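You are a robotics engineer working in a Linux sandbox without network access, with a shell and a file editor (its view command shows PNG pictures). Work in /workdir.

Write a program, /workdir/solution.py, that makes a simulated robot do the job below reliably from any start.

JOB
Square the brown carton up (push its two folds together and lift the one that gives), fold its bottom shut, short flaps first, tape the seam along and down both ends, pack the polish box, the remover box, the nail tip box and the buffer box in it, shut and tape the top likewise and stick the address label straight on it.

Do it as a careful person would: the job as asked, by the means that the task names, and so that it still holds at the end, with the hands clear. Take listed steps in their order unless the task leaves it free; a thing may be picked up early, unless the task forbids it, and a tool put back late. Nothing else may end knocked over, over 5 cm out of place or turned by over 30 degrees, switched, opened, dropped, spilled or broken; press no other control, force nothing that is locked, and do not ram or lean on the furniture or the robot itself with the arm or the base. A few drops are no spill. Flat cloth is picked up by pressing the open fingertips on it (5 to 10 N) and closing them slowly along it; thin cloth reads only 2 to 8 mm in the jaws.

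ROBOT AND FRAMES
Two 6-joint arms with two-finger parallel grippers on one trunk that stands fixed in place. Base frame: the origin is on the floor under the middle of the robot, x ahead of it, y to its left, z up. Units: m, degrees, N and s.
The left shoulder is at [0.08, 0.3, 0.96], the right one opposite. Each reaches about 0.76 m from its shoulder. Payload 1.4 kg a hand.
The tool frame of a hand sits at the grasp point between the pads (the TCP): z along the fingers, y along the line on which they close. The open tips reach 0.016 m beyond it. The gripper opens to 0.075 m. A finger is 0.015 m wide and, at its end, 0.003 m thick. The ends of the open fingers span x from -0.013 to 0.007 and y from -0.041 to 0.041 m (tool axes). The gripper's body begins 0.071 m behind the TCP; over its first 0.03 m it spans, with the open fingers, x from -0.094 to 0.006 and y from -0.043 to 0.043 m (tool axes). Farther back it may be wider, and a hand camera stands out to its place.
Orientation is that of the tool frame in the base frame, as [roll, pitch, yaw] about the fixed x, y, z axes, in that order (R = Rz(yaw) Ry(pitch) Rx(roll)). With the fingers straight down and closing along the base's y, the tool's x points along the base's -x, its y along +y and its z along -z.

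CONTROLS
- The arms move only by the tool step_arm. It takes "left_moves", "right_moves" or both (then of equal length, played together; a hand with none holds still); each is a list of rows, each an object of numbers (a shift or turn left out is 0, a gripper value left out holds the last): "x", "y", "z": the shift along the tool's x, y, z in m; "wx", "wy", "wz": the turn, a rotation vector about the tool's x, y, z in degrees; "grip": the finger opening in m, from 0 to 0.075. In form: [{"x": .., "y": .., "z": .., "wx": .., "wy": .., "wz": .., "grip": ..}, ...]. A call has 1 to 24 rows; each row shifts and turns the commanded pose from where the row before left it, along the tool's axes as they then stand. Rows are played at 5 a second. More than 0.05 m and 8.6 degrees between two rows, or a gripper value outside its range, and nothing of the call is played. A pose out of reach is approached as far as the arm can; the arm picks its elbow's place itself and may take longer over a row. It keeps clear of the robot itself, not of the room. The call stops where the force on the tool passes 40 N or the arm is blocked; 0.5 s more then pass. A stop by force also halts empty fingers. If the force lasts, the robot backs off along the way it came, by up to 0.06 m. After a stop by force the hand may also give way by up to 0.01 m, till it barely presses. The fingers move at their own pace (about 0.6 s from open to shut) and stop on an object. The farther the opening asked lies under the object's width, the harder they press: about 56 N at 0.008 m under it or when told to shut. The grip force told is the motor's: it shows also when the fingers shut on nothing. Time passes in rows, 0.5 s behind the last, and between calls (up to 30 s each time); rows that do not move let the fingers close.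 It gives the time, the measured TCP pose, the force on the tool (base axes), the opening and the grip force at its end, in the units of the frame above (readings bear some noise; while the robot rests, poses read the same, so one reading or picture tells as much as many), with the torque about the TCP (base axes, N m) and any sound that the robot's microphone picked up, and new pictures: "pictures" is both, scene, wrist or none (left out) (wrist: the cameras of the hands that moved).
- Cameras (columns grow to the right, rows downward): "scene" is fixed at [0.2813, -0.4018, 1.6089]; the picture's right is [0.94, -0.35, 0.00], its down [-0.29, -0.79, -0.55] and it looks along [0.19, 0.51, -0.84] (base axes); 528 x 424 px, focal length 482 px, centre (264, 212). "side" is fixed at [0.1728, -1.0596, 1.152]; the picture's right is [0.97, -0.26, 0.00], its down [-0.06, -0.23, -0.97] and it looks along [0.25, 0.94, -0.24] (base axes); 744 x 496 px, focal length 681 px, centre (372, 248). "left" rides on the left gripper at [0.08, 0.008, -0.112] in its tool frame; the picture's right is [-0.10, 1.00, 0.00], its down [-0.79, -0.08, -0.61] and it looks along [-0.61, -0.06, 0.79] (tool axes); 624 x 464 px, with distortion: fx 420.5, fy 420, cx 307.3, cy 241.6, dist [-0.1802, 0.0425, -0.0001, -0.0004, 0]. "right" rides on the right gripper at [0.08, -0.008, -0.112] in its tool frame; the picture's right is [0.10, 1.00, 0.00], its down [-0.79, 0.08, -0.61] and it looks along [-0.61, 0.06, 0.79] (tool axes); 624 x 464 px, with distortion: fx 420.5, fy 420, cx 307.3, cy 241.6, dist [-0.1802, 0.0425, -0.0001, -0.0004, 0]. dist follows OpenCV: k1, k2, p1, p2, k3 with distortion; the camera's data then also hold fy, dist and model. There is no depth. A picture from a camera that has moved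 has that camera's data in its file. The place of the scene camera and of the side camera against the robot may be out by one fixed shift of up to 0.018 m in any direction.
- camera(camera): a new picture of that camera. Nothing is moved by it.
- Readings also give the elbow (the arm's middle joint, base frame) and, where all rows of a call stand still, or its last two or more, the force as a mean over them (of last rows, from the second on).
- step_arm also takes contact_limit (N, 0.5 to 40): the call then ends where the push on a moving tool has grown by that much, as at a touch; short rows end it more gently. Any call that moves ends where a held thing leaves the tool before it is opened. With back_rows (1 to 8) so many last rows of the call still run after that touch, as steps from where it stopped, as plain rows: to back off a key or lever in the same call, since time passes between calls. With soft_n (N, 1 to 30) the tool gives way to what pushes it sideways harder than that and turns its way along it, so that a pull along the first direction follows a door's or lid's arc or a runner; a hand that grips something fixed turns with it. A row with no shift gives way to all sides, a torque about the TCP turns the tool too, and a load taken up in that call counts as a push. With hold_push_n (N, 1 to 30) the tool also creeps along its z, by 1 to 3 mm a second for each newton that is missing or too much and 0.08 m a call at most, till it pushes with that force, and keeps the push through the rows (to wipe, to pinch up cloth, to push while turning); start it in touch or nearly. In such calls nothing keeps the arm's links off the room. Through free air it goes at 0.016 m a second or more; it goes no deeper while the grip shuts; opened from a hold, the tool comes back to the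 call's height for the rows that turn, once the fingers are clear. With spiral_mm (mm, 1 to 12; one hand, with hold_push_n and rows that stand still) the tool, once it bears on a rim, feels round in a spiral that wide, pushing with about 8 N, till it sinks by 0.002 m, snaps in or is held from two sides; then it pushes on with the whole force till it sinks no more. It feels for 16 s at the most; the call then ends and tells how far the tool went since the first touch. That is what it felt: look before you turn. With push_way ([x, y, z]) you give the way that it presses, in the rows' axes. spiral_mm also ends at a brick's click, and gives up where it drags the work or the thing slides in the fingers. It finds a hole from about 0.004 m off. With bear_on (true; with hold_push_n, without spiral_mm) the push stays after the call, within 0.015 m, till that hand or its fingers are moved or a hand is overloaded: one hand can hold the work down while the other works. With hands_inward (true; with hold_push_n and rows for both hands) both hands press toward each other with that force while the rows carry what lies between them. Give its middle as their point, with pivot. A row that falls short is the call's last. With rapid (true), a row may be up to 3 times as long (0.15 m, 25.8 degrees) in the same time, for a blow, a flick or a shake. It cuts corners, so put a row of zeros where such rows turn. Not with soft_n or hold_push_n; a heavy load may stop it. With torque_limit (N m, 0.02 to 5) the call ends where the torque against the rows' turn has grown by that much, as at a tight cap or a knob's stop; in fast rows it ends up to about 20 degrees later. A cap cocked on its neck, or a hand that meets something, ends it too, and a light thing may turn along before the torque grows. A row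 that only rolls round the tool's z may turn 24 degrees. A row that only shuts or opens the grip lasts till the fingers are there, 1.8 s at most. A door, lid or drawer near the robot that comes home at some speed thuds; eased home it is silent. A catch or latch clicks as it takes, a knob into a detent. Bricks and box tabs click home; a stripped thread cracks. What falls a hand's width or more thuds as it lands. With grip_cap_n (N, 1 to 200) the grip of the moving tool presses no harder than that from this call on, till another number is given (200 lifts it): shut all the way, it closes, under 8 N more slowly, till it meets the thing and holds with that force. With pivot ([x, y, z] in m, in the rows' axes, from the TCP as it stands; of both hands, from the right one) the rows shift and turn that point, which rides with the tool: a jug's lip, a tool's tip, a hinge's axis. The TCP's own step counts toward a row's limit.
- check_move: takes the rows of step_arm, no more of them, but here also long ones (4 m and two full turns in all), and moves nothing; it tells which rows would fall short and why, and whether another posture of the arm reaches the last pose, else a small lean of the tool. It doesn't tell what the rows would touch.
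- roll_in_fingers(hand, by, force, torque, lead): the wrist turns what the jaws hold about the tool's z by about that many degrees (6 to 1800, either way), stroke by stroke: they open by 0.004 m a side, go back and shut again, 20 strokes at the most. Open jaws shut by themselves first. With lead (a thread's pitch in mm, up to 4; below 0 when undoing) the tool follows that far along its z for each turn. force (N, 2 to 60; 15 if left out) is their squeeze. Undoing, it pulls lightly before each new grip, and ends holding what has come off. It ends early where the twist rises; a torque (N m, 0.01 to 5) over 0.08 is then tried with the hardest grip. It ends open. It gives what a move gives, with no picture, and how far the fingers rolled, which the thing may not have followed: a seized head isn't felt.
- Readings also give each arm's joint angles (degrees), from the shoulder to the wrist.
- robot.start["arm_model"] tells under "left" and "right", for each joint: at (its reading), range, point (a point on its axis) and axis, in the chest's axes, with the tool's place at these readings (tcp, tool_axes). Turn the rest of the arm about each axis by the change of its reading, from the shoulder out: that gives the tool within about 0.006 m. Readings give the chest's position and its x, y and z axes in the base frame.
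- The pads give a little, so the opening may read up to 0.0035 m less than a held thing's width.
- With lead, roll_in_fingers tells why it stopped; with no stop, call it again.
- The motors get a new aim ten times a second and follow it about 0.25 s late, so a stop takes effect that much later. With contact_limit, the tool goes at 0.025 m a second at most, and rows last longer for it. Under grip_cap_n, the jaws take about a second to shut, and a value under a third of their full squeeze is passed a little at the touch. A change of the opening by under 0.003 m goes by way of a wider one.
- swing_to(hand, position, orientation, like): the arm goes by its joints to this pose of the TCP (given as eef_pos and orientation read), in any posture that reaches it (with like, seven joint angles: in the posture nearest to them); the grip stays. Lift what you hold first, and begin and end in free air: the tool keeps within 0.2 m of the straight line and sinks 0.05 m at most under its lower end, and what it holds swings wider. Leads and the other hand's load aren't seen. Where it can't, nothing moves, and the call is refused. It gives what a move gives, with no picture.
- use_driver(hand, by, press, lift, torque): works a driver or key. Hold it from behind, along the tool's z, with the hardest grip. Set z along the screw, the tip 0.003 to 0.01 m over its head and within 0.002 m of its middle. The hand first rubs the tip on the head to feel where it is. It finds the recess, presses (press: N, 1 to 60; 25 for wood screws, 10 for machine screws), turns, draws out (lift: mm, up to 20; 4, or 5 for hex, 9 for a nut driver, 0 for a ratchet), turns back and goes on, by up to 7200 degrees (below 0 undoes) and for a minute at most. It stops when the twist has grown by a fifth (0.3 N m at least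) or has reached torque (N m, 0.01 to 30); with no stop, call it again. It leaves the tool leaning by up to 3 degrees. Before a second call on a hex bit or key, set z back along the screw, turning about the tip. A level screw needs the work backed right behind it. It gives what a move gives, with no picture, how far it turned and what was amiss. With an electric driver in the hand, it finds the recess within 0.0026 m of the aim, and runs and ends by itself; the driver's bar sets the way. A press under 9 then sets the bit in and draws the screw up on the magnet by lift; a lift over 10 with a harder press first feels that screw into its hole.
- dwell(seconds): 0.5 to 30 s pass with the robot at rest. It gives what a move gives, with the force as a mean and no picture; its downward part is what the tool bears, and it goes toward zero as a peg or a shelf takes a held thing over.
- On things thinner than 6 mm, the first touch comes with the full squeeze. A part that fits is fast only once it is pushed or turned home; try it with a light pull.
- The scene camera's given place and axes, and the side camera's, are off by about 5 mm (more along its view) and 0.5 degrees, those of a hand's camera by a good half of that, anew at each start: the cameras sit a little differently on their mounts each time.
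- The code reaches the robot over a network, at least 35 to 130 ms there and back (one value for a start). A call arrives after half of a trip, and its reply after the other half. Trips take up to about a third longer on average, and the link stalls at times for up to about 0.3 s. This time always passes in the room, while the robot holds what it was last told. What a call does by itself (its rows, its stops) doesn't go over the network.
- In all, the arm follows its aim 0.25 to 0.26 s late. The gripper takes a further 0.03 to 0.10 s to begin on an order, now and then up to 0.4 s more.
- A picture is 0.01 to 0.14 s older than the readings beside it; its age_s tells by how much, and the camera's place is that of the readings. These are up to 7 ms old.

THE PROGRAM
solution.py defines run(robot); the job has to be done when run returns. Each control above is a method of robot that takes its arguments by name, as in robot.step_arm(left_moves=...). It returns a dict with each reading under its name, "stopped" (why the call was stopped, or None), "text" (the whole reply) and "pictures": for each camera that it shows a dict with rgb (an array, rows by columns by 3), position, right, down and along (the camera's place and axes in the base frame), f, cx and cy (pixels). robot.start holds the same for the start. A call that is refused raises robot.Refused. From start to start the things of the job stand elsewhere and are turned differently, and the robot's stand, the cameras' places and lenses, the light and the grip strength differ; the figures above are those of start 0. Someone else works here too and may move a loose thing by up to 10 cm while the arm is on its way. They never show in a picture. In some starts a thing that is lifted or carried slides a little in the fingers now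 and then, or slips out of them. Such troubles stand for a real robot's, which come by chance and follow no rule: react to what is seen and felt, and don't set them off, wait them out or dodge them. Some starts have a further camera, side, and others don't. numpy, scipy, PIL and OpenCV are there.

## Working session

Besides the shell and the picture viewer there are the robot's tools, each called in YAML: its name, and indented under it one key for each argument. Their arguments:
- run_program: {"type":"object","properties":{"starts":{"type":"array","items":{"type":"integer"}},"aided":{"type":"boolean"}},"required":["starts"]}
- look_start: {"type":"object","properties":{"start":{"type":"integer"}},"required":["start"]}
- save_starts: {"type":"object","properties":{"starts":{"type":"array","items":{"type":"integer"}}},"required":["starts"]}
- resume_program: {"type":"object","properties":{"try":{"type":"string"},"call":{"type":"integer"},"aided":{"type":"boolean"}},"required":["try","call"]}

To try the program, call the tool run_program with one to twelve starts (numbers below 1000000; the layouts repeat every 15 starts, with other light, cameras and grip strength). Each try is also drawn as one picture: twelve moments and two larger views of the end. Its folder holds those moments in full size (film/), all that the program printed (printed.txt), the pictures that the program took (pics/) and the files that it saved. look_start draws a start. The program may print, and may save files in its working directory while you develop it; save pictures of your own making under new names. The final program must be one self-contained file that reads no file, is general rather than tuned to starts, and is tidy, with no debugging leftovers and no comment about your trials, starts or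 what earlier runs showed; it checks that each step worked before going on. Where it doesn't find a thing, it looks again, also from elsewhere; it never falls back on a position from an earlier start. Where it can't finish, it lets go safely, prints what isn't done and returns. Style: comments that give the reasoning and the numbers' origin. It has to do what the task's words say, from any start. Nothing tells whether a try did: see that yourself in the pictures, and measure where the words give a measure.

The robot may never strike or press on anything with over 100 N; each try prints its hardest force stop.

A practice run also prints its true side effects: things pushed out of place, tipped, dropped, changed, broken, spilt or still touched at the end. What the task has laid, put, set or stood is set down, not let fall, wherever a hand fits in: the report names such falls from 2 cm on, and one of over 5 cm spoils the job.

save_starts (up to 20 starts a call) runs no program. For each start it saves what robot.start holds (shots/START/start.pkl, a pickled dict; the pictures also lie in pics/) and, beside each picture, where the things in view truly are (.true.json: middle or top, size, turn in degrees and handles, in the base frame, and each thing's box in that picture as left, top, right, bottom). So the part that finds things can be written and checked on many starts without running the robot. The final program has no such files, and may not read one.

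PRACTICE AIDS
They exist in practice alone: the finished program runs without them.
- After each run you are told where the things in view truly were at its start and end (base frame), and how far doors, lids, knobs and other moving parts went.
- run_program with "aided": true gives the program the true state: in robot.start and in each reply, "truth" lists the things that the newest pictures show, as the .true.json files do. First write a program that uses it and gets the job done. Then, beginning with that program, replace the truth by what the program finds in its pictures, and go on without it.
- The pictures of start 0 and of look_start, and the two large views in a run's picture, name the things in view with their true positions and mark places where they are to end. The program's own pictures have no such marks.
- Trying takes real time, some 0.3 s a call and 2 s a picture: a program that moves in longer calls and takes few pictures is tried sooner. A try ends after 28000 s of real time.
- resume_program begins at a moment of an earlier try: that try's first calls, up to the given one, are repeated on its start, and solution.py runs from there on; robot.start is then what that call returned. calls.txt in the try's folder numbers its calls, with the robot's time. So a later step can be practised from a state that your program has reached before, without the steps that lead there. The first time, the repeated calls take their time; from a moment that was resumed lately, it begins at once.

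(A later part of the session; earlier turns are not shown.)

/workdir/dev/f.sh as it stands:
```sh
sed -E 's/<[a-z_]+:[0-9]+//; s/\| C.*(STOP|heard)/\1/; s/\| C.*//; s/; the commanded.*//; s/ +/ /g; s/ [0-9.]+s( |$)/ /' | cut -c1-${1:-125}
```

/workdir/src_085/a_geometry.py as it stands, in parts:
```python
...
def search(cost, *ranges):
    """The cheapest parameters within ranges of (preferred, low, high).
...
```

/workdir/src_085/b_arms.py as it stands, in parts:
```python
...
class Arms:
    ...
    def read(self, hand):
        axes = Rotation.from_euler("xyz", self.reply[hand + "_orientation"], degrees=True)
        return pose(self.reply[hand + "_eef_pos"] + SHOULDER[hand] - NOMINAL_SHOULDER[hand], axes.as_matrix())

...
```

```bash
cd /workdir; cat > /tmp/x.py <<'E'
import glob,re,sys
for r in ('082_start46','080_start31','080_start37','082_start52','082_start57','082_start59','082_start55'):
    L=open('runs/%s/log.txt'%r).read().split('\n')
    lines=sorted({int(m[1]) for l in L for m in [re.search(r'roll:\d+<lay_tape:(\d+)',l)] if m})
    k=lines[-1]; on=False; out=[]
    for i,l in enumerate(L):
        if l.startswith('== job.tape'): on=True
        m=re.search(r'roll:(\d+)<lay_tape:%d .*F\[(.*?)\] w\d+'%k,l)
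        if on and m:
            o=re.search(r'roller off \[(.*?)\] true (\[.*?\]|None)',L[i+1])
            c=re.search(r'C\[(.*?)\] y\S+ p\S+ (r\S+)',l)
            if o: out.append('F%s z%s/%s%s%s'%(m[2].split()[1],o[1].split()[2],o[2].strip('[]').split()[-1],' '+c[2] if c else '','*' if 'rip' in l else ''))
            else: out.append('\n   ')
    print(r,'\n   ',' | '.join(out[:30]))
E
python3 /tmp/x.py
```

```text
082_start46 
    F-3 z12/16 | F3 z11/15 | F4 z8/15 | F6 z-16/-13 r0* | 
    | F-1 z0/-2 r-0 | F3 z-2/-4 | F8 z-2/-3* | F6 z-3/-5* | F6 z3/2* | 
    | F-1 z0/-2 r0 | F5 z-1/-5 | F8 z-2/-2* | F8 z-3/-5* | F4 z0/0* | 
    | F-2 z1/-2 | F5 z-2/-5 | F4 z-2/-2* | F6 z-4/-5* | F6 z0/-2* | 
   
080_start31 
    F0 z14/16 | F3 z12/15 | F4 z10/15 | F6 z-16/-14 r0* | 
    | F1 z0/0 | F4 z-2/-3 | F5 z-2/0* | F6 z-4/-3* | F4 z1/3* | 
    | F0 z1/1 | F3 z-2/-3 | F5 z-3/-1* | F6 z-4/-3 r0* | F6 z0/2* | 
    | F-2 z1/0 | F1 z-3/-3 | F5 z-2/0* | F4 z-4/-2* | F4 z0/2* | 
   
080_start37 
    F0 z-30/-26 | 
    | F3 z-31/-28 | 
    | F0 z-30/-25 | 
    | F3 z-32/-29 | 
    | F-1 z0/4 | F8 z0/5* | F7 z-3/6 | F6 z-2/7* | F1 z9/14 | 
    | F-1 z-4/-4 | F5 z-3/-2 | F8 z-5/0* | 
    | F3 z-4/-5 | F6 z-2/-1 | F10 z-3/0* | F6 z-4/1* | F2 z5/9* | 
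    | F-2 z43/44 r-0 | 
   
082_start52 
    F0 z-26/-19 | 
    | F4 z-28/-21 | 
    | F2 z-27/-20 | 
    | F2 z-28/-21 | 
    | F-2 z0/5 | F6 z0/7 r-0* | F8 z-1/9* | F8 z-1/10 | F2 z8/14 | 
    | F2 z4/8 | F4 z-2/3* | F6 z-4/5 | F7 z-2/7* | F-1 z5/8* | 
    | F-2 z42/47* | 
    | F-1 z41/47 | 
   
082_start57 
    F-2 z0/-3 | F0 z-1/-3 | F4 z0/-1* | F5 z-5/-7* | F7 z-3/-4* | 
   
082_start59 
    F-2 z0/-1 | F5 z-2/-3 | F6 z-2/-2* | F6 z-3/-3 r0* | F6 z-1/0* | 
   
082_start55 
    F-1 z4/-1 | F3 z0/-5 | F6 z-1/-5* | F7 z-4/-8* | F6 z-2/-4* | 
   
```

```bash
cd /workdir; for s in 52 46; do awk '/^== job.tape/{s=1} s' runs/082_start$s/log.txt | awk '/steady:[0-9]*<lay_tape/{n++} n>=2' | head -$((s==52?22:12)) | sed -E 's/ [bflr][BT]-?[0-9]+//g; s/ +/ /g; s/ t[0-9]+//' | cut -c1-260; echo; done
```

```text
#695 steady:1925<lay_tape:1957 L[.404 -.045 .838] e[19 -23 44] F[-2 0 16] w0 
#696 roll:1883<lay_tape:1958 R[.457 .038 1.009] e[-13 -8 -42] F[0 0 -4] w22 heard: snap
 roller off [-15 -19 -26] true [-19 -9 -19] 
#697 roll:1892<lay_tape:1958 R[.456 .041 1.008] e[-14 -8 -43] F[0 -1 -5] w22 
#698 roll:1883<lay_tape:1958 R[.449 .04 1.008] e[-13 -7 -43] F[1 4 -4] w22 
 roller off [-15 -19 -28] true [-16 -9 -21] 
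#699 roll:1892<lay_tape:1958 R[.457 .04 1.008] e[-13 -8 -43] F[-1 -2 -6] w22 
#700 roll:1883<lay_tape:1958 R[.465 .037 1.009] e[-12 -7 -43] F[-1 2 -4] w22 
 roller off [-14 -20 -27] true [-20 -10 -20] 
#701 roll:1892<lay_tape:1958 R[.458 .04 1.009] e[-12 -9 -43] F[0 -1 -5] w22 
#702 roll:1883<lay_tape:1958 R[.451 .041 1.008] e[-2 -8 -43] F[2 2 -4] w22 right hand out of reach, approached as far as the arm can: row 2 (row 2: the arm would meet the other arm; short by .004 m and .
 roller off [ -4 -19 -28] true [ -5 -9 -21] 
#703 roll:1892<lay_tape:1958 R[.451 .041 1.008] e[-19 -7 -44] F[0 1 -5] w22 right hand out of reach, approached as far as the arm can: row 1 (row 1: the arm would meet the other arm; short by .009 m and 1.
#704 roll:1883<lay_tape:1958 R[.48 .036 1.036] e[-7 -7 -16] F[-1 -2 -6] w22 
 roller off [ -1 -19 0] true [ -7 -10 5] 
#705 roll:1883<lay_tape:1958 R[.479 .026 1.036] e[-2 15 -3] F[0 6 -3] w22 | C[.415 -.086 .79 ] y-12 p-90 r-0 w88 heard: rip
 roller off [ -1 -11 0] true [-4 1 7] 
#706 roll:1883<lay_tape:1958 R[.477 .022 1.035] e[2 33 3] F[1 8 -4] w22 heard: rip
 roller off [ -4 -21 -1] true [-1 2 9] 
#707 roll:1883<lay_tape:1958 R[.479 .015 1.058] e[2 34 3] F[1 8 -4] w22 
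 roller off [ -1 -20 -1] true [ 0 2 10] 
#708 roll:1883<lay_tape:1958 R[.474 -.033 1.083] e[-2 -3 0] F[0 2 1] w22 heard: snap

#490 steady:1925<lay_tape:1957 L[.461 -.09 .839] e[24 -30 57] F[0 0 16] w0 
#491 roll:1883<lay_tape:1958 R[.534 .013 1.052] e[-3 -4 0] F[-3 -3 4] w22 heard: snap
 roller off [11 1 12] true [ 0 8 16] 
#492 roll:1883<lay_tape:1958 R[.529 .003 1.051] e[9 17 15] F[1 3 6] w22 
 roller off [16 7 11] true [ 2 18 15] 
#493 roll:1883<lay_tape:1958 R[.525 -.001 1.048] e[18 33 22] F[0 4 8] w22 
 roller off [17 0 8] true [ 1 18 15] 
#494 roll:1883<lay_tape:1958 R[.511 -.017 1.044] e[8 31 -2] F[1 6 -4] w22 | C[.468 -.135 .79 ] y-16 p-90 r0 w88 heard: rip
 roller off [-11 -21 -16] true [-30 2 -13] 
#495 roll:1892<lay_tape:1958 R[.529 .002 1.063] e[-5 -2 -13] F[-1 -1 -5] w22 
#496 lay_tape:1959<despite_slips:1820 L[.424 -.083 .858] e[0 -3 -4] F[0 -1 -1] w0 
#497 lay_tape:1960<despite_slips:1820 R[.431 -.377 1.093] e[-3 -3 -13] F[0 1 -5] w22 heard: snap
```

```bash
cd /workdir; awk '/^== stick_label/{s=1} s' runs/080_start39/log.txt | awk '/line_up/{s=1} s' | grep -v "follow\|search" | sed -E 's/ [bflr][BT]-?[0-9]+//g; s/ +/ /g; s/ t[0-9]+//; s/<[a-z_]+:[0-9]+//; s/\| C.*//' | cut -c1-170; for r in runs/082_start{46,50,52,53,55,56,57,59}; do echo $r; grep "label_off.* white" $r/log.txt | sed -E 's/.* white //; s/ [0-9.]+s true//; s/0\././g' | tr '\n' ';' | cut -c1-400; echo; grep "fit_carton" $r/log.txt | tail -1 | sed -E 's/.* card //; s/ p-90.*w/ w/' | cut -c1-80; done
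```

```text
#540 line_up:2206 L[.448 -.178 .871] e[0 1 1] F[-1 0 1] w0 
 fit104 label_off:2187 white m1.00 0.483 -0.162 49.9 10.4 10.7 0.0s true ([0.483, -0.16, 0.86], -42.0)
 fit105 fit_carton:946 card m0.86 0.523 -0.163 -43.0 0.1s true C[ 0.521 -0.167 0.79 ] y-43 p-90 r-0 w88
#543 line_up:2206 L[.452 -.174 .869] e[0 0 -1] F[0 -2 0] w0 
 fit106 label_off:2187 white m1.00 0.485 -0.157 47.8 11.3 11.7 0.0s true ([0.488, -0.157, 0.858], -43.0)
 fit107 fit_carton:946 card m0.86 0.523 -0.161 -43.0 0.1s true C[ 0.521 -0.167 0.79 ] y-43 p-90 r0 w88
#548 stick_label:2235 L[.449 -.168 .857] e[1 0 1] F[0 0 0] w0 
#549 stick_label:2236 R[.505 -.146 .846] e[0 2 3] F[-1 0 0] w21 
#550 stick_label:2237 L[.449 -.168 .857] e[1 0 0] F[-1 0 1] w6 
#551 stick_label:2238 R[.504 -.147 .845] e[6 4 7] F[1 0 2] w21 
#552 stick_label:2239 L[.411 -.157 .862] e[1 1 -1] F[0 -2 -2] w6 
#554 stick_label:2243 R[.496 -.148 .858] e[31 12 28] F[2 0 0] w21 right hand out of reach, approached as far as the arm can: row 5 (row 5: the arm would meet the other ar
#555 stick_label:2243 R[.487 -.158 .867] e[38 29 36] F[1 2 1] w21 right hand out of reach, approached as far as the arm can: row 5 (row 5: the arm would meet the other ar
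#556 stick_label:2243 R[.484 -.16 .877] e[46 17 46] F[2 0 1] w21 right hand out of reach, approached as far as the arm can: row 4 (row 4: the arm would meet the other arm
#557 stick_label:2243 R[.499 -.138 .872] e[17 -6 43] F[0 -3 1] w21 right hand out of reach, approached as far as the arm can: row 7 (row 7: the arm would meet the other a
#558 stick_label:2243 R[.513 -.13 .85 ] e[20 12 21] F[0 -1 2] w21 right hand out of reach, approached as far as the arm can: row 9 (row 9: the arm would meet the other ar
#559 stick_label:2245 R[.511 -.13 .886] e[-2 -1 -4] F[-1 -1 -1] w21 
 fit108 label_off:2187 white m1.00 0.482 -0.152 46.9 0.0s true ([0.484, -0.151, 0.84], -44.0)
 fit109 fit_carton:946 card m0.96 0.517 -0.168 -43.5 0.1s true C[ 0.52 -0.167 0.79 ] y-43 p-90 r0 w88
== clear_hands (call 562)
runs/082_start46
m1.00 .462 -.170 -109.9 -8.7 13.1 ([.464, -.169, .857], 163.0);m1.00 .464 -.163 -111.4 -7.7 12.7 ([.466, -.162, .857], 161.0);m1.00 .464 -.161 -11.6 -8.9 12.5 ([.467, -.16, .855], 162.0);m1.00 .464 -.164 -108.9 ([.466, -.164, .84], 162.0);

m0.98 0.483 -0.211 -19.4 0.1s true C[ 0.484 -0.211  0.79 ] y-19 w88 bB90 bT90 fT
runs/082_start50
m1.00 .391 -.084 -106.9 -4.2 15.4 ([.392, -.083, .857], 163.0);m.99 .390 -.081 -108.4 ([.392, -.082, .84], 162.0);

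m1.00 0.409 -0.135 -17.1 0.1s true C[ 0.411 -0.137  0.79 ] y-17 w89 bT90 fT90 lT
runs/082_start52
m1.00 .419 -.118 -47.0 7.1 16.2 ([.417, -.117, .861], -139.0);m1.00 .425 -.121 -48.4 7.7 15.9 ([.422, -.12, .86], -14.0);m1.00 .424 -.118 -49.2 ([.424, -.118, .84], -14.0);

m0.98 0.471 -0.118 41.8 0.1s true C[ 0.468 -0.117  0.79 ] y41 w88 bB90 bT90 fT90
runs/082_start53
m1.00 .311 -.189 123.6 3.2 18.1 ([.308, -.188, .861], 33.0);m.99 .304 -.182 124.6 3.5 16.3 ([.302, -.182, .86], 34.0);m1.00 .300 -.185 124.9 ([.301, -.183, .84], 35.0);

m1.00 0.314 -0.144 34.7 0.1s true C[ 0.314 -0.143  0.79 ] y35 w90 bT90 fT90 lT90
runs/082_start55
m.99 .380 .036 -73.4 2.1 15.9 ([.378, .035, .86], -164.0);m1.00 .378 .033 -74.4 ([.379, .032, .84], -165.0);

m0.99 0.424 0.001 15.9 0.1s true C[ 0.424 -0.001  0.79 ] y16 w90 bT90 fT90 lT90 
runs/082_start56
m.91 .376 -.169 14.0 12.9 3.1 ([.377, -.172, .857], 47.0);m1.00 .377 -.163 131.3 2.8 -.9 ([.376, -.166, .86], 42.0);m.97 .373 -.161 133.8 17.1 1.9 ([.372, -.164, .858], 44.0);m.98 .378 -.167 133.6 16.0 4.3 ([.378, -.171, .856], 43.0);m1.00 .372 -.169 133.1 ([.374, -.17, .84], 44.0);

m1.00 0.397 -0.140 44.5 0.1s true C[ 0.397 -0.14   0.79 ] y46 w88 bB90 bT90 fT90
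runs/082_start57
m1.00 .372 -.089 -114.9 -5.6 14.1 ([.37, -.09, .86], 157.0);m1.00 .386 -.084 -116.8 -3.7 15.2 ([.384, -.086, .861], 154.0);m1.00 .382 -.083 -116.2 ([.383, -.085, .84], 154.0);

m1.00 0.394 -0.140 -26.1 0.1s true C[ 0.395 -0.142  0.79 ] y-25 w88 bB90 fB90 bT
runs/082_start59
m.99 .415 -.046 -72.1 .3 14.7 ([.415, -.046, .856], -162.0);m.99 .421 -.047 -74.0 1.2 14.4 ([.42, -.047, .858], -164.0);m1.00 .418 -.047 -73.4 ([.419, -.046, .84], -163.0);

m0.99 0.464 -0.079 16.7 0.1s true C[ 0.464 -0.079  0.79 ] y17 w90 fB90 bT90 fT90
```

```bash
cd /workdir; awk '/^== stick_label/{s=1} s' runs/080_start39/log.txt | grep "search" | cut -c1-140; grep -h "meet the other" runs/08[02]*/log.txt | sed -E 's/^#[0-9]+ t[0-9]+ ([a-z_]+):[0-9]+<([a-z_]+).*/\1<\2/' | sort | uniq -c; sed -n 252,271p src/a_geometry.py; cat dev/dry.py | cut -c1-240; cat dev/d3.py
```

```text
   search plan_labelling:2114<take_label:2157 0.425 -0.157 -22.7 55.1 42.2 63.8 64.5 cost 0.00 1.2s
   search plan_labelling:2114<take_label:2157 0.518 -0.167 -45 93.6 37.9 36 62.6 cost 0.02 1.9s
   search choose:821<plan:2125 30 30 70 70 cost 0.00 0.0s
   search choose:821<plan:2125 29.7 29.4 37.3 71.1 cost 0.02 0.7s
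   search choose:821<stick_label:2229 42 49.2 cost 0.82 0.3s
      1 #554 t1155 stick_label:2243 R[.496 -.148 .858] e[31 12 28] F[2 0 0] w21 right hand out of reach, approached as far as the arm can: row 5 (row 5: the arm would meet the other arm; short by .005 m and .
      1 #555 t1157 stick_label:2243 R[.487 -.158 .867] e[38 29 36] F[1 2 1] w21 right hand out of reach, approached as far as the arm can: row 5 (row 5: the arm would meet the other arm; short by .007 m and .
      1 #556 t1158 stick_label:2243 R[.484 -.16 .877] e[46 17 46] F[2 0 1] w21 right hand out of reach, approached as far as the arm can: row 4 (row 4: the arm would meet the other arm; short by .007 m and .
      1 #557 t1160 stick_label:2243 R[.499 -.138 .872] e[17 -6 43] F[0 -3 1] w21 right hand out of reach, approached as far as the arm can: row 7 (row 7: the arm would meet the other arm; short by .004 m and .
      1 #558 t1163 stick_label:2243 R[.513 -.13 .85 ] e[20 12 21] F[0 -1 2] w21 right hand out of reach, approached as far as the arm can: row 9 (row 9: the arm would meet the other arm; short by .006 m and 1.
      2 follow<travel
      3 roll<lay_tape
    usual = vec(0, 25, 80, 75, 90, 0)
    return (chain(hand, usual)[0] - chain(hand, usual + offset)[0])[:3, 3]


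def posture(hand, T):
    """The joint angles within range that come nearest to a pose: to its place first, then to its axes."""
    for _ in range(4):
        q = np.clip(joints_for(hand, T), LOWEST, HIGHEST)
        if np.all((LOWEST < q) & (q < HIGHEST)):
            break
        T = pose(T[:3, 3], chain(hand, q)[0][:3, :3])
    return q


def give(hand, q, force, point, torque=0.0):
    """Degrees by which each soft joint lags its aim while a point of the tool exerts a force."""
    T, points, axes = chain(hand, q)
    return np.degrees((axes * (np.cross(apply(T, point) - points, force) + torque)).sum(axis=1) / STIFFNESS)


"""dry.py 'steps' layouts... : planning costs with an ideal robot and no vision"""
exec(open('/workdir/dev/st.py').read())
import sys
def where():
    f=sys._getframe(2); out=[]
    while f:
        if isinstance(f.f_locals.get("self"),Bench) and f.f_code.co_name not in("<lambda>","<genexpr>","plan","approach","close_in","choose"): out.append(f.f_code.co_name+(':'+f.f_locals['hand'][0] if 'hand' in f.f_locals else '')+(':'+f.f_
        f=f.f_back
    return out[0] if out else ''
_search=search; OUT=[]; LAST=[]
_strain=Bench.strain
def strain(s,stances,blocks,carton=None,opening=0.0):
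    LAST.append((stances,opening,carton)); del LAST[:-6]; return _strain(s,stances,blocks,carton,opening)
Bench.strain=strain
def search(cost,*r):
    p=_search(cost,*r); LAST.clear(); c=cost(*p)
    if c>LIM or where().split(':')[0] in SHOW:
        why='; '.join(sorted({e for st,o,k in LAST for x in st for e in explain(JOB,x,o,JOB.carton if k or 'pick' in where() or 'hand_over' in where() else None).split('; ') if e})) if c>LIM else ''
        OUT.append((where(),c,'  %s [%s] %.1f %s'%(where(),' '.join('%.3g'%round(v,3) for v in p),c,why[:150])))
    else: OUT.append((where(),c,None))
    return p
LIM=float(os.environ.get('LIM',1)); SHOW=os.environ.get('SHOW','').split(',')
class Dry(Job):
    def see_carton(s,*a,**k): pass
    def fit_carton(s,*a,**k): return 1
    def find_box(s,*a,**k): pass
    def find_gun(s,*a,**k): pass
    def is_inside(s,*a): return True
    def pinch(s,*a): pass
    def carry(s,p,a,f): Job.carry(s,p,a,0.)
    def expect(s,*a): pass
    def travel(s,goal,grip=None):
        for h,T in goal.items(): s.arms.aim[h]=s.arms.order(h,T)
        s.arms.move(goal,grip=grip)
def dry(n):
    global JOB
    job=JOB=surveyed(n); job.__class__=Dry; job.eyes.views=lambda *a:[]
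    job.arms.shut=lambda *h,**k: (job.arms.reply.update({h[0]+'_gripper_width':.044}),.044)[1]
    return job
def report(n,job):
    print('layout',n,'edge %.2f'%job.edge); i=0
    while i<len(OUT):
        pair=OUT[i][0].startswith(('pick',)); o=min(OUT[i:i+1+pair],key=lambda o:o[1]); i+=1+pair
        if o[2]: print(o[2])
    OUT.clear()
if __name__=='__main__':
  for n in map(int,sys.argv[2:]):
    job=dry(n)
    try: exec(sys.argv[1])
    except Trouble as t: OUT.append(('',9,'  TROUBLE %s'%t))
    report(n,job)
import json
T={}
for f in glob.glob('/workdir/shots/%d/pics/*.true.json'%n)+glob.glob('/workdir/shots/%d/pics/*.true.json'%(n+15)):
    d=json.load(open(f)); T.update({t['name']:t for t in (d if isinstance(d,list) else d['things'])})
T={**job.truth,**T}; t=T['address label']; job.places['label']=L=level(*t['centre'][:2],t['yaw']+90,.821); job.things['feeder']=[apply(L,FEEDER)]
job.carton=Carton(*job.work_spot(),90,0,0,0,0,90,90,90,90); job.carton=job.carton.at(job.shutting_spot()).with_flaps(90,90,90,90)
for b in BOXES: del job.things[b]
how=job.plan_taking(); hand=how[0]
spot,tu=job.plan_labelling(*how); OUT.clear(); old=job.carton
job.slide_to(spot); K=job.carton; pl,lf=offering(K,*how[:3],tu); pin=job.choose(lambda *p:[lf|dabbing(OTHER[hand],pl,*pin_point(how[1]),*p)],(70, -10, 140), (50, 35, 100),opening=.02); ex=explain(job,lf|dabbing(OTHER[hand],pl,*pin_point(how[1]),*pin),.02,K)
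w=drawing_off(L,*how)
OUT.append(('',0,' grasp %s %s (%s) \n  carton %s -> %s turned %d pin %s %s q%s@'%(hand,np.array(how[1:]),explain(job,w[1],.03,K),old.values[:3].round(2),K.values[:3].round(2),tu,pin.round(),ex,joints_for(hand,lf[hand]).round())))
```

```bash
cd /workdir; ls; ls src; wc -l src/*; cmp solution.py final_085.py && echo same; ls runs | tail -20
```

```text
__pycache__
dev
final_085.py
log.txt
pics
runs
shots
solution.py
src
src_067
src_072
src_075
src_076
src_080
src_082
src_085
start0
v
a_geometry.py
b_arms.py
c_vision.py
d_bench.py
e_square.py
f_close.py
g_tape.py
h_pack.py
i_label.py
z_run.py
   285 src/a_geometry.py
   155 src/b_arms.py
   328 src/c_vision.py
   394 src/d_bench.py
   401 src/e_square.py
   153 src/f_close.py
   286 src/g_tape.py
   174 src/h_pack.py
   175 src/i_label.py
    44 src/z_run.py
  2395 total
same
082_start53
082_start55
082_start56
082_start57
082_start58
082_start59
083_start58
084_start49
085_start60
085_start61
085_start62
085_start63
085_start64
085_start66
085_start67
085_start69
085_start70
085_start72
085_start73
085_start74
```

```bash
cd /workdir; cat src/i_label.py
```

```text
    # ----- labelling

    def plan_taking(self):
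        """The hand, heading, roll and dip with which the label is best taken."""
        blocks, feeder = self.blocks("feeder"), Blocks(self.things["feeder"])

        def cost(how):
            hand, heading, _, dip = how  # best held level, by its end, and by the hand on its side of the bench
            return (self.strain(drawing_off(self.places["label"], *how), blocks, feeder, 0.03)
                    + (dip / 30) ** 2 + (heading / 80) ** 2 + 0.7 * (hand == "right"))

        # The fingers' sloping edges must not point into the feeder.
        return min(((hand, heading, roll, dip) for hand in SIDE for roll in (90, -90)
                    for heading in np.linspace(roll / 2, -roll, 19) for dip in range(0, 31, 5)), key=cost)

    def plan_labelling(self, hand, heading, roll, dip):
        """For a label that is taken so: the carton's best spot, and the label's yaw on it."""
        blocks, (x, y, yaw), plans = self.blocks(), self.carton.values[:3], []
        taking = np.vstack([balls for stance in drawing_off(self.places["label"], hand, heading, roll, dip)
                            for balls in self.shape(hand, posture(hand, stance[hand]), 0.03)])
        for turned in (-90, 0, 90, 180):
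            def cost(x, y, yaw, *ways):
                carton = self.carton.at(level(x, y, yaw))
                (place, stance), solid = offering(carton, hand, heading, roll, turned), Blocks(carton.parts())
                stances = [stance | dabbing(OTHER[hand], place, *pin_point(heading), *ways[:2]),
                           {hand: stance[hand] @ pose(-0.04 * UP)}, on_ends(carton.spot, (30, 30, *ways[2:]))]
                return self.crowding(carton) + self.strain(stances, blocks, solid, 0.02) + lack(solid.gap(taking), 0.025)

            easiest = wrap(-60 * SIDE[hand] - turned - heading)  # the hand then points across the bench
            if abs(easiest - yaw) < 95:
                best = search(cost, (x, x - 0.08, x + 0.12), (y, y - 0.2, y + 0.08),
                              (np.clip(yaw, easiest - 25, easiest + 25), easiest - 45, easiest + 45),
                              (70, -10, 140), (50, 35, 100), (70, 25, 100), (70, 25, 100))
                crosswise = 4 * abs(cos(turned))  # the leaflet shows it lengthwise
                plans += [(cost(*best) + crosswise + 0.3, *best[:3], turned), (cost(x, y, yaw, *best[3:]) + crosswise, x, y, yaw, turned)]
        _, *spot, turned = min(plans)
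        return level(*spot), turned

    def slide_to(self, spot):
        """Slide and turn the shut carton between the fingers."""
        def plan():
            first, last = (self.choose(lambda *how: [on_ends(each, how), on_ends(each, how, out=0.02)],
                                       (30, 20, 60), (30, 20, 60), (70, 25, 100), (70, 25, 100))
                           for each in (self.carton.spot, spot))
            return on_ends(self.carton.spot, first, out=0.02, up=0.05), first, last

        first, last = self.approach(plan, both(0.0))
        start, self.carton = self.carton.spot, self.carton.at(spot)
        self.arms.move(on_ends(start, first, out=0.012), on_ends(start, first),
                       *[on_ends(blend(start, spot, share), first + share * (last - first), 6) for share in np.linspace(0, 1, 8)],
                       on_ends(spot, last), on_ends(spot, last, out=0.02), speed=0.04)
        self.see_carton()

    def see_label(self):
        """The label on its feeder, from two sides and from ever farther off."""
        label = self.places["label"]
        for aside, away in ((25, 0.28), (10, 0.34), (40, 0.4)):
            views = [self.look_at(label[:3, 3], {"left": bearing("left", label[:3, 3]) + s * aside}, 100, away, 26)[0]
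                     for s in (-1, 1)]
            if self.find_label(label, views):
                return self.park("left")
        raise Trouble("the label was not found")

    def take_label(self):
        """Pinch the end that sticks out of the feeder, from its front or its side, and draw the label off.

        The carton is first set to suit that hold. Gives the arguments of offering.
        """
        arms = self.arms
        for _ in range(4):
            self.park(*SIDE)
            self.see_label()
            hand, heading, roll, _ = how = self.plan_taking()
            spot, turned = self.plan_labelling(*how)
            for _ in range(3):
                if not self.stands_at(spot):
                    self.slide_to(spot)
            before, at, drawn = drawing_off(self.places["label"], *how)
            self.park(OTHER[hand])
            self.travel(before, {hand: 0.03})
            found, match = self.refine(self.eyes.views("scene"), "white", [LABEL], self.places["label"])
            if match < 0.4 or distance(found, self.places["label"]) < 0.02:
                break
        arms.move(at, speed=0.04, rest=1)
        arms.shut(hand)
        arms.move(drawn, speed=0.03)
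        arms.load[hand] = apply(inv(label_hold(heading, 0, roll)), LABEL), 0.0, TIP
        self.taken_from |= at
        return hand, heading, roll, turned

    def label_off(self, hand, place, above=0.0):
        """The label's pose in the frame of its place, as a hand sees it together with the carton; None if it isn't there.

        Held above the carton, it droops by an unknown angle.
        """
        view, = self.look_at(place[:3, 3], {hand: bearing(hand, place[:3, 3])}, 105, 0.3, 26)
        on_rim, droop = inv(self.carton.rim) @ place, 12 * bool(above)

        def label(x):
            return [apply(level(*x[:3], place[2, 3] + above) @ pose(axes=spin((*x[3:], 0))), LABEL)]

        on_card = view.within(view.draw(self.carton.parts()))  # the table beside it is white too
        fit = Fit([on_card], "white", label, [*place[:2, 3], yaw_of(place), 0, 0], (0.02, 0.02, 15, droop, droop))
        view.hide(label(fit.values), 0.004)
        self.see_carton([view], shift=0.01)
        return inv(self.carton.rim @ on_rim) @ level(*fit.values[:3], place[2, 3]) if fit.match > 0.4 else None

    def line_up(self, hand, *how):
        """Hold the label just over its place and correct the hand until the label is seen to lie straight.

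        Gives the stance that lays its far edge down, or None if the fingers are empty.
        """
        error = pose()

        def offered(off):
            place, stance = offering(self.carton, hand, *how, off)
            return {hand: place @ inv(error) @ inv(place) @ stance[hand]}

        self.travel(offered(0.04))
        for _ in range(5):
            self.arms.move(offered(0.014), speed=0.04, rest=2)
            place = offering(self.carton, hand, *how)[0]
            off = self.label_off(OTHER[hand], place, 0.019)
            if off is None:
                return None
            if distance(place, offering(self.carton, hand, *how)[0]) < 0.005:  # else it is the carton that has moved
                error = error @ off
                if abs(yaw_of(off)) < 1 and distance(off, pose()) < 0.005:
                    break
        return offered(0.0)

    def press_label(self, down, hand, heading, *how):
        """One hand pins the label down while the other draws out from under it, then presses it on.

        Gives what label_off then sees.
        """
        arms, other = self.arms, OTHER[hand]
        place, point = offering(self.carton, hand, heading, *how)[0], pin_point(heading)
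        way = self.choose(lambda *way: [down | dabbing(other, place, *point, *way)], (70, -10, 140), (50, 35, 100), opening=0.02)

        def dab(x, y, force=0.0, off=0.0):
            return dabbing(other, place, x, y, *way, force, off)

        self.travel(dab(*point, off=0.035), {other: 0.02})  # a little apart, so that the label can't swivel
        arms.move(down, speed=0.02, rest=2)
        arms.move(dab(*point, off=0.002), dab(*point, 2, -0.002), speed=0.03, rest=1)
        arms.move(grip={hand: 0.006}, rest=3)
        arms.move(dab(*point, 5, -0.006), rest=1)  # the height is unsure by some millimetres, and the lid gives
        arms.move({hand: down[hand] @ pose(-0.04 * UP)}, speed=0.02)
        arms.shut(hand)  # on the label, should that have stuck to the finger
        self.park(hand)
        for x, y in ((0, 0), (-0.032, -0.008), (-0.032, 0.008), (0.032, 0.008), (0.032, -0.008)):
            arms.move({other: shifted(arms.at(other), 0.012 * UP)}, dab(x, y, off=0.012), dab(x, y), dab(x, y, 10, -0.004),
                      speed=0.04, rest=2)
        arms.move({other: shifted(arms.at(other), 0.04 * UP)})
        return self.label_off(other, place)

    def lay_label(self, hand, *how):
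        """Lay the held label on, again if it stays on the finger. Gives how it lies; None if the fingers are empty."""
        for _ in range(3):
            down = self.line_up(hand, *how)
            off = self.press_label(down, hand, *how) if down else None
            if off is not None or not down:
                del self.arms.load[hand]
                return off
        raise Trouble("the label sticks to the finger")

    def stick_label(self):
        for _ in range(3):
            off = self.lay_label(*self.take_label())
            if off is not None:
                break
        if off is None or abs(yaw_of(off)) > 5:
            raise Trouble("the label is not seen straight on the carton")
```

```bash
cd /workdir; cat src/b_arms.py
```

```text
def pushing(hand, T, force, point=TIP, torque=0.0):
    """The aim beyond T with which the soft arm, held up at T, exerts a force there."""
    q = posture(hand, T)
    return chain(hand, q + give(hand, q, force, point, torque))[0] if np.any(force) else T


class Trouble(Exception):
    """A step did not work."""


class Slip(Trouble):
    """A hand lost what it held."""


class Arms:
    """Moves the hands. A stance is a dict of true tool poses by hand; a hand left out holds still."""

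    def __init__(self, robot):
        SHOULDER.update(NOMINAL_SHOULDER)
        self.robot, self.reply = robot, robot.start
        self.offset = {hand: np.zeros(6) for hand in SIDE}  # true less read joint angles
        self.aim = {hand: self.read(hand) for hand in SIDE}  # rows count from the last aim
        self.lapsed = {}  # aims that a harmless stop has undone; the next move takes them up again
        self.rips = 0  # how often tape was heard coming off its roll
        self.load = {}  # by hand: points round what it holds, their weight and where that acts

    def correct(self, hand, offset):
        shift = misplacement(hand, offset)
        self.offset[hand], self.aim[hand] = offset, shifted(self.aim[hand], shift)
        SHOULDER[hand] = NOMINAL_SHOULDER[hand] + shift

    def read(self, hand):
        axes = Rotation.from_euler("xyz", self.reply[hand + "_orientation"], degrees=True)
        return pose(self.reply[hand + "_eef_pos"] + SHOULDER[hand] - NOMINAL_SHOULDER[hand], axes.as_matrix())

    def joints(self, hand):
        return joints_for(hand, self.read(hand)) + self.offset[hand]

    def at(self, hand):
        return chain(hand, self.joints(hand))[0]

    def tip(self, hand, frame):
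        return apply(inv(frame) @ self.at(hand), TIP)

    def opening(self, hand):
        return self.reply[hand + "_gripper_width"]

    def order(self, hand, T):
        """The aim, as the robot reads poses, that brings the tool truly to T or as near as it can.

        An aim beyond reach would be cut short unseen, and later rows would count from elsewhere.
        """
        q = posture(hand, T)
        if hand in self.load:
            _, weight, middle = self.load[hand]
            q = q + give(hand, q, weight * UP, middle)
        return chain(hand, posture(hand, chain(hand, q - self.offset[hand])[0]))[0]

    def resting_aim(self, hand):
        """The aim with which a hand would rest where it now is. Up to 6 N, what it feels may be mere friction."""
        _, weight, middle = self.load.get(hand, (None, 0.0, TIP))
        force, torque = -np.array([self.reply[hand + "_ft_force"], self.reply[hand + "_wrist_torque"]])
        if np.linalg.norm(force - weight * UP) > 6:
            return pushing(hand, self.read(hand), force, (0, 0, 0), torque)
        return pushing(hand, self.read(hand), weight * UP, middle)

    def move(self, *stances, speed=0.06, rest=0, grip=None):
        """Go straight from stance to stance, set the openings in grip and rest for some rows."""
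        last = {hand: (self.aim | self.lapsed)[hand] for stance in (*stances, grip or {}) for hand in stance}
        aims = []
        for stance in stances:
            goal = {**last, **{hand: self.order(hand, T) for hand, T in stance.items()}}
            aims += self.between(last, goal, speed)
            last = goal
        aims += [last] * rest
        while aims:
            aims = [self.lapsed | aim for aim in aims]
            aims = self.between(self.aim, aims[0], 0.25) + aims[1:]
            aims = aims[self.play(aims[:24], grip or {}):]

    def settle(self, stance):
        """A hand that rests far off its aim for no reason has lost count of that aim: count anew."""
        for hand, T in stance.items():
            aim = self.resting_aim(hand)
            if distance(aim, self.aim[hand]) > (0.02 if hand in self.load else 0.006):
                self.aim[hand] = aim
                self.move({hand: T}, rest=1)

    @staticmethod
    def between(start, goal, speed):
        """One aim a row, at five rows a second and within a row's limits."""
        shift, angle = min(speed / 5, 0.049), min(2 + 30 * speed, 8.5)
        count = max(math.ceil(max(distance(start[hand], T) / shift,
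                                  np.linalg.norm(twist(start[hand], T)) / angle, 1) - 1e-6)
                    for hand, T in goal.items())
        return [{hand: blend(start[hand], T, i / count) for hand, T in goal.items()}
                for i in range(1, count + 1)]

    def play(self, aims, grip):
        """Play one call's worth of aims; gives how many of them are done with."""
        moves = {}
        for hand in aims[0]:
            rows = []
            for aim in aims:
                step = [*(inv(self.aim[hand]) @ aim[hand])[:3, 3], *twist(self.aim[hand], aim[hand])]
                rows.append({key: round(float(value), 6)
                             for key, value in zip(("x", "y", "z", "wx", "wy", "wz"), step)})
                self.aim[hand] = aim[hand]
            if hand in grip:
                rows[0]["grip"] = float(grip[hand])
            moves[hand + "_moves"] = rows
        return self.step(SIDE.keys() - grip.keys(), **moves) or len(aims)

    def step(self, holding, **call):
        """Call step_arm, in which the hands in holding keep their grip. Gives the row of a harmless stop."""
        aims, held = dict(self.aim), {hand: self.opening(hand) for hand in holding}
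        self.reply = self.robot.step_arm(**call)
        why, text = self.reply["stopped"] or "", self.reply["text"]
        self.rips += len(re.findall(r"\brip\b", text))
        emptied = [hand for hand in held if "held thing left" in why and self.opening(hand) < held[hand] - 0.006]
        for hand in SIDE:
            if hand in emptied:
                self.load.pop(hand, None)
            if why or hand + " hand out of reach" in text:  # its aim was reset, or stayed behind
                self.aim[hand] = self.resting_aim(hand)
            if self.reply[hand + "_joint angles"][3] < LOWEST[2] - 18:
                self.unlock_elbow(hand)
        # A flap that slides off an open finger counts as a lost thing, and an arm with much play
        # as blocked, though it keeps up with its aim.
        keeps_up = all(distance(aims[hand], self.read(hand)) < 0.07 for hand in SIDE if hand + " hand" in why)
        harmless = "held thing left" in why or "blocked;" in why and keeps_up
        self.lapsed = {hand: aims[hand] for hand in SIDE if harmless and hand not in emptied}
        if emptied or why and not harmless:
            raise (Slip if emptied else Trouble)(why)
        row = re.search(r"row (\d+)", why)
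        return row and int(row.group(1))

    def unlock_elbow(self, hand):
        """An elbow that has come straight does not come back by rows."""
        q = posture(hand, self.read(hand))
        T = chain(hand, q)[0]
        self.reply = self.robot.swing_to(
            hand=hand, like=np.insert(q, 2, 0).tolist(),
            position=(T[:3, 3] - SHOULDER[hand] + NOMINAL_SHOULDER[hand]).tolist(),
            orientation=Rotation.from_matrix(T[:3, :3]).as_euler("xyz", degrees=True).tolist())
        self.aim[hand] = T

    def shut(self, *hands, force=200):
        """Shut the fingers with at most that force; gives the opening that the first hand comes to."""
        lapsed = self.lapsed
        self.step((), grip_cap_n=force, **{hand + "_moves": [{"grip": 0.0}] * 4 for hand in hands})
        self.lapsed |= lapsed
        return self.opening(hands[0])
```

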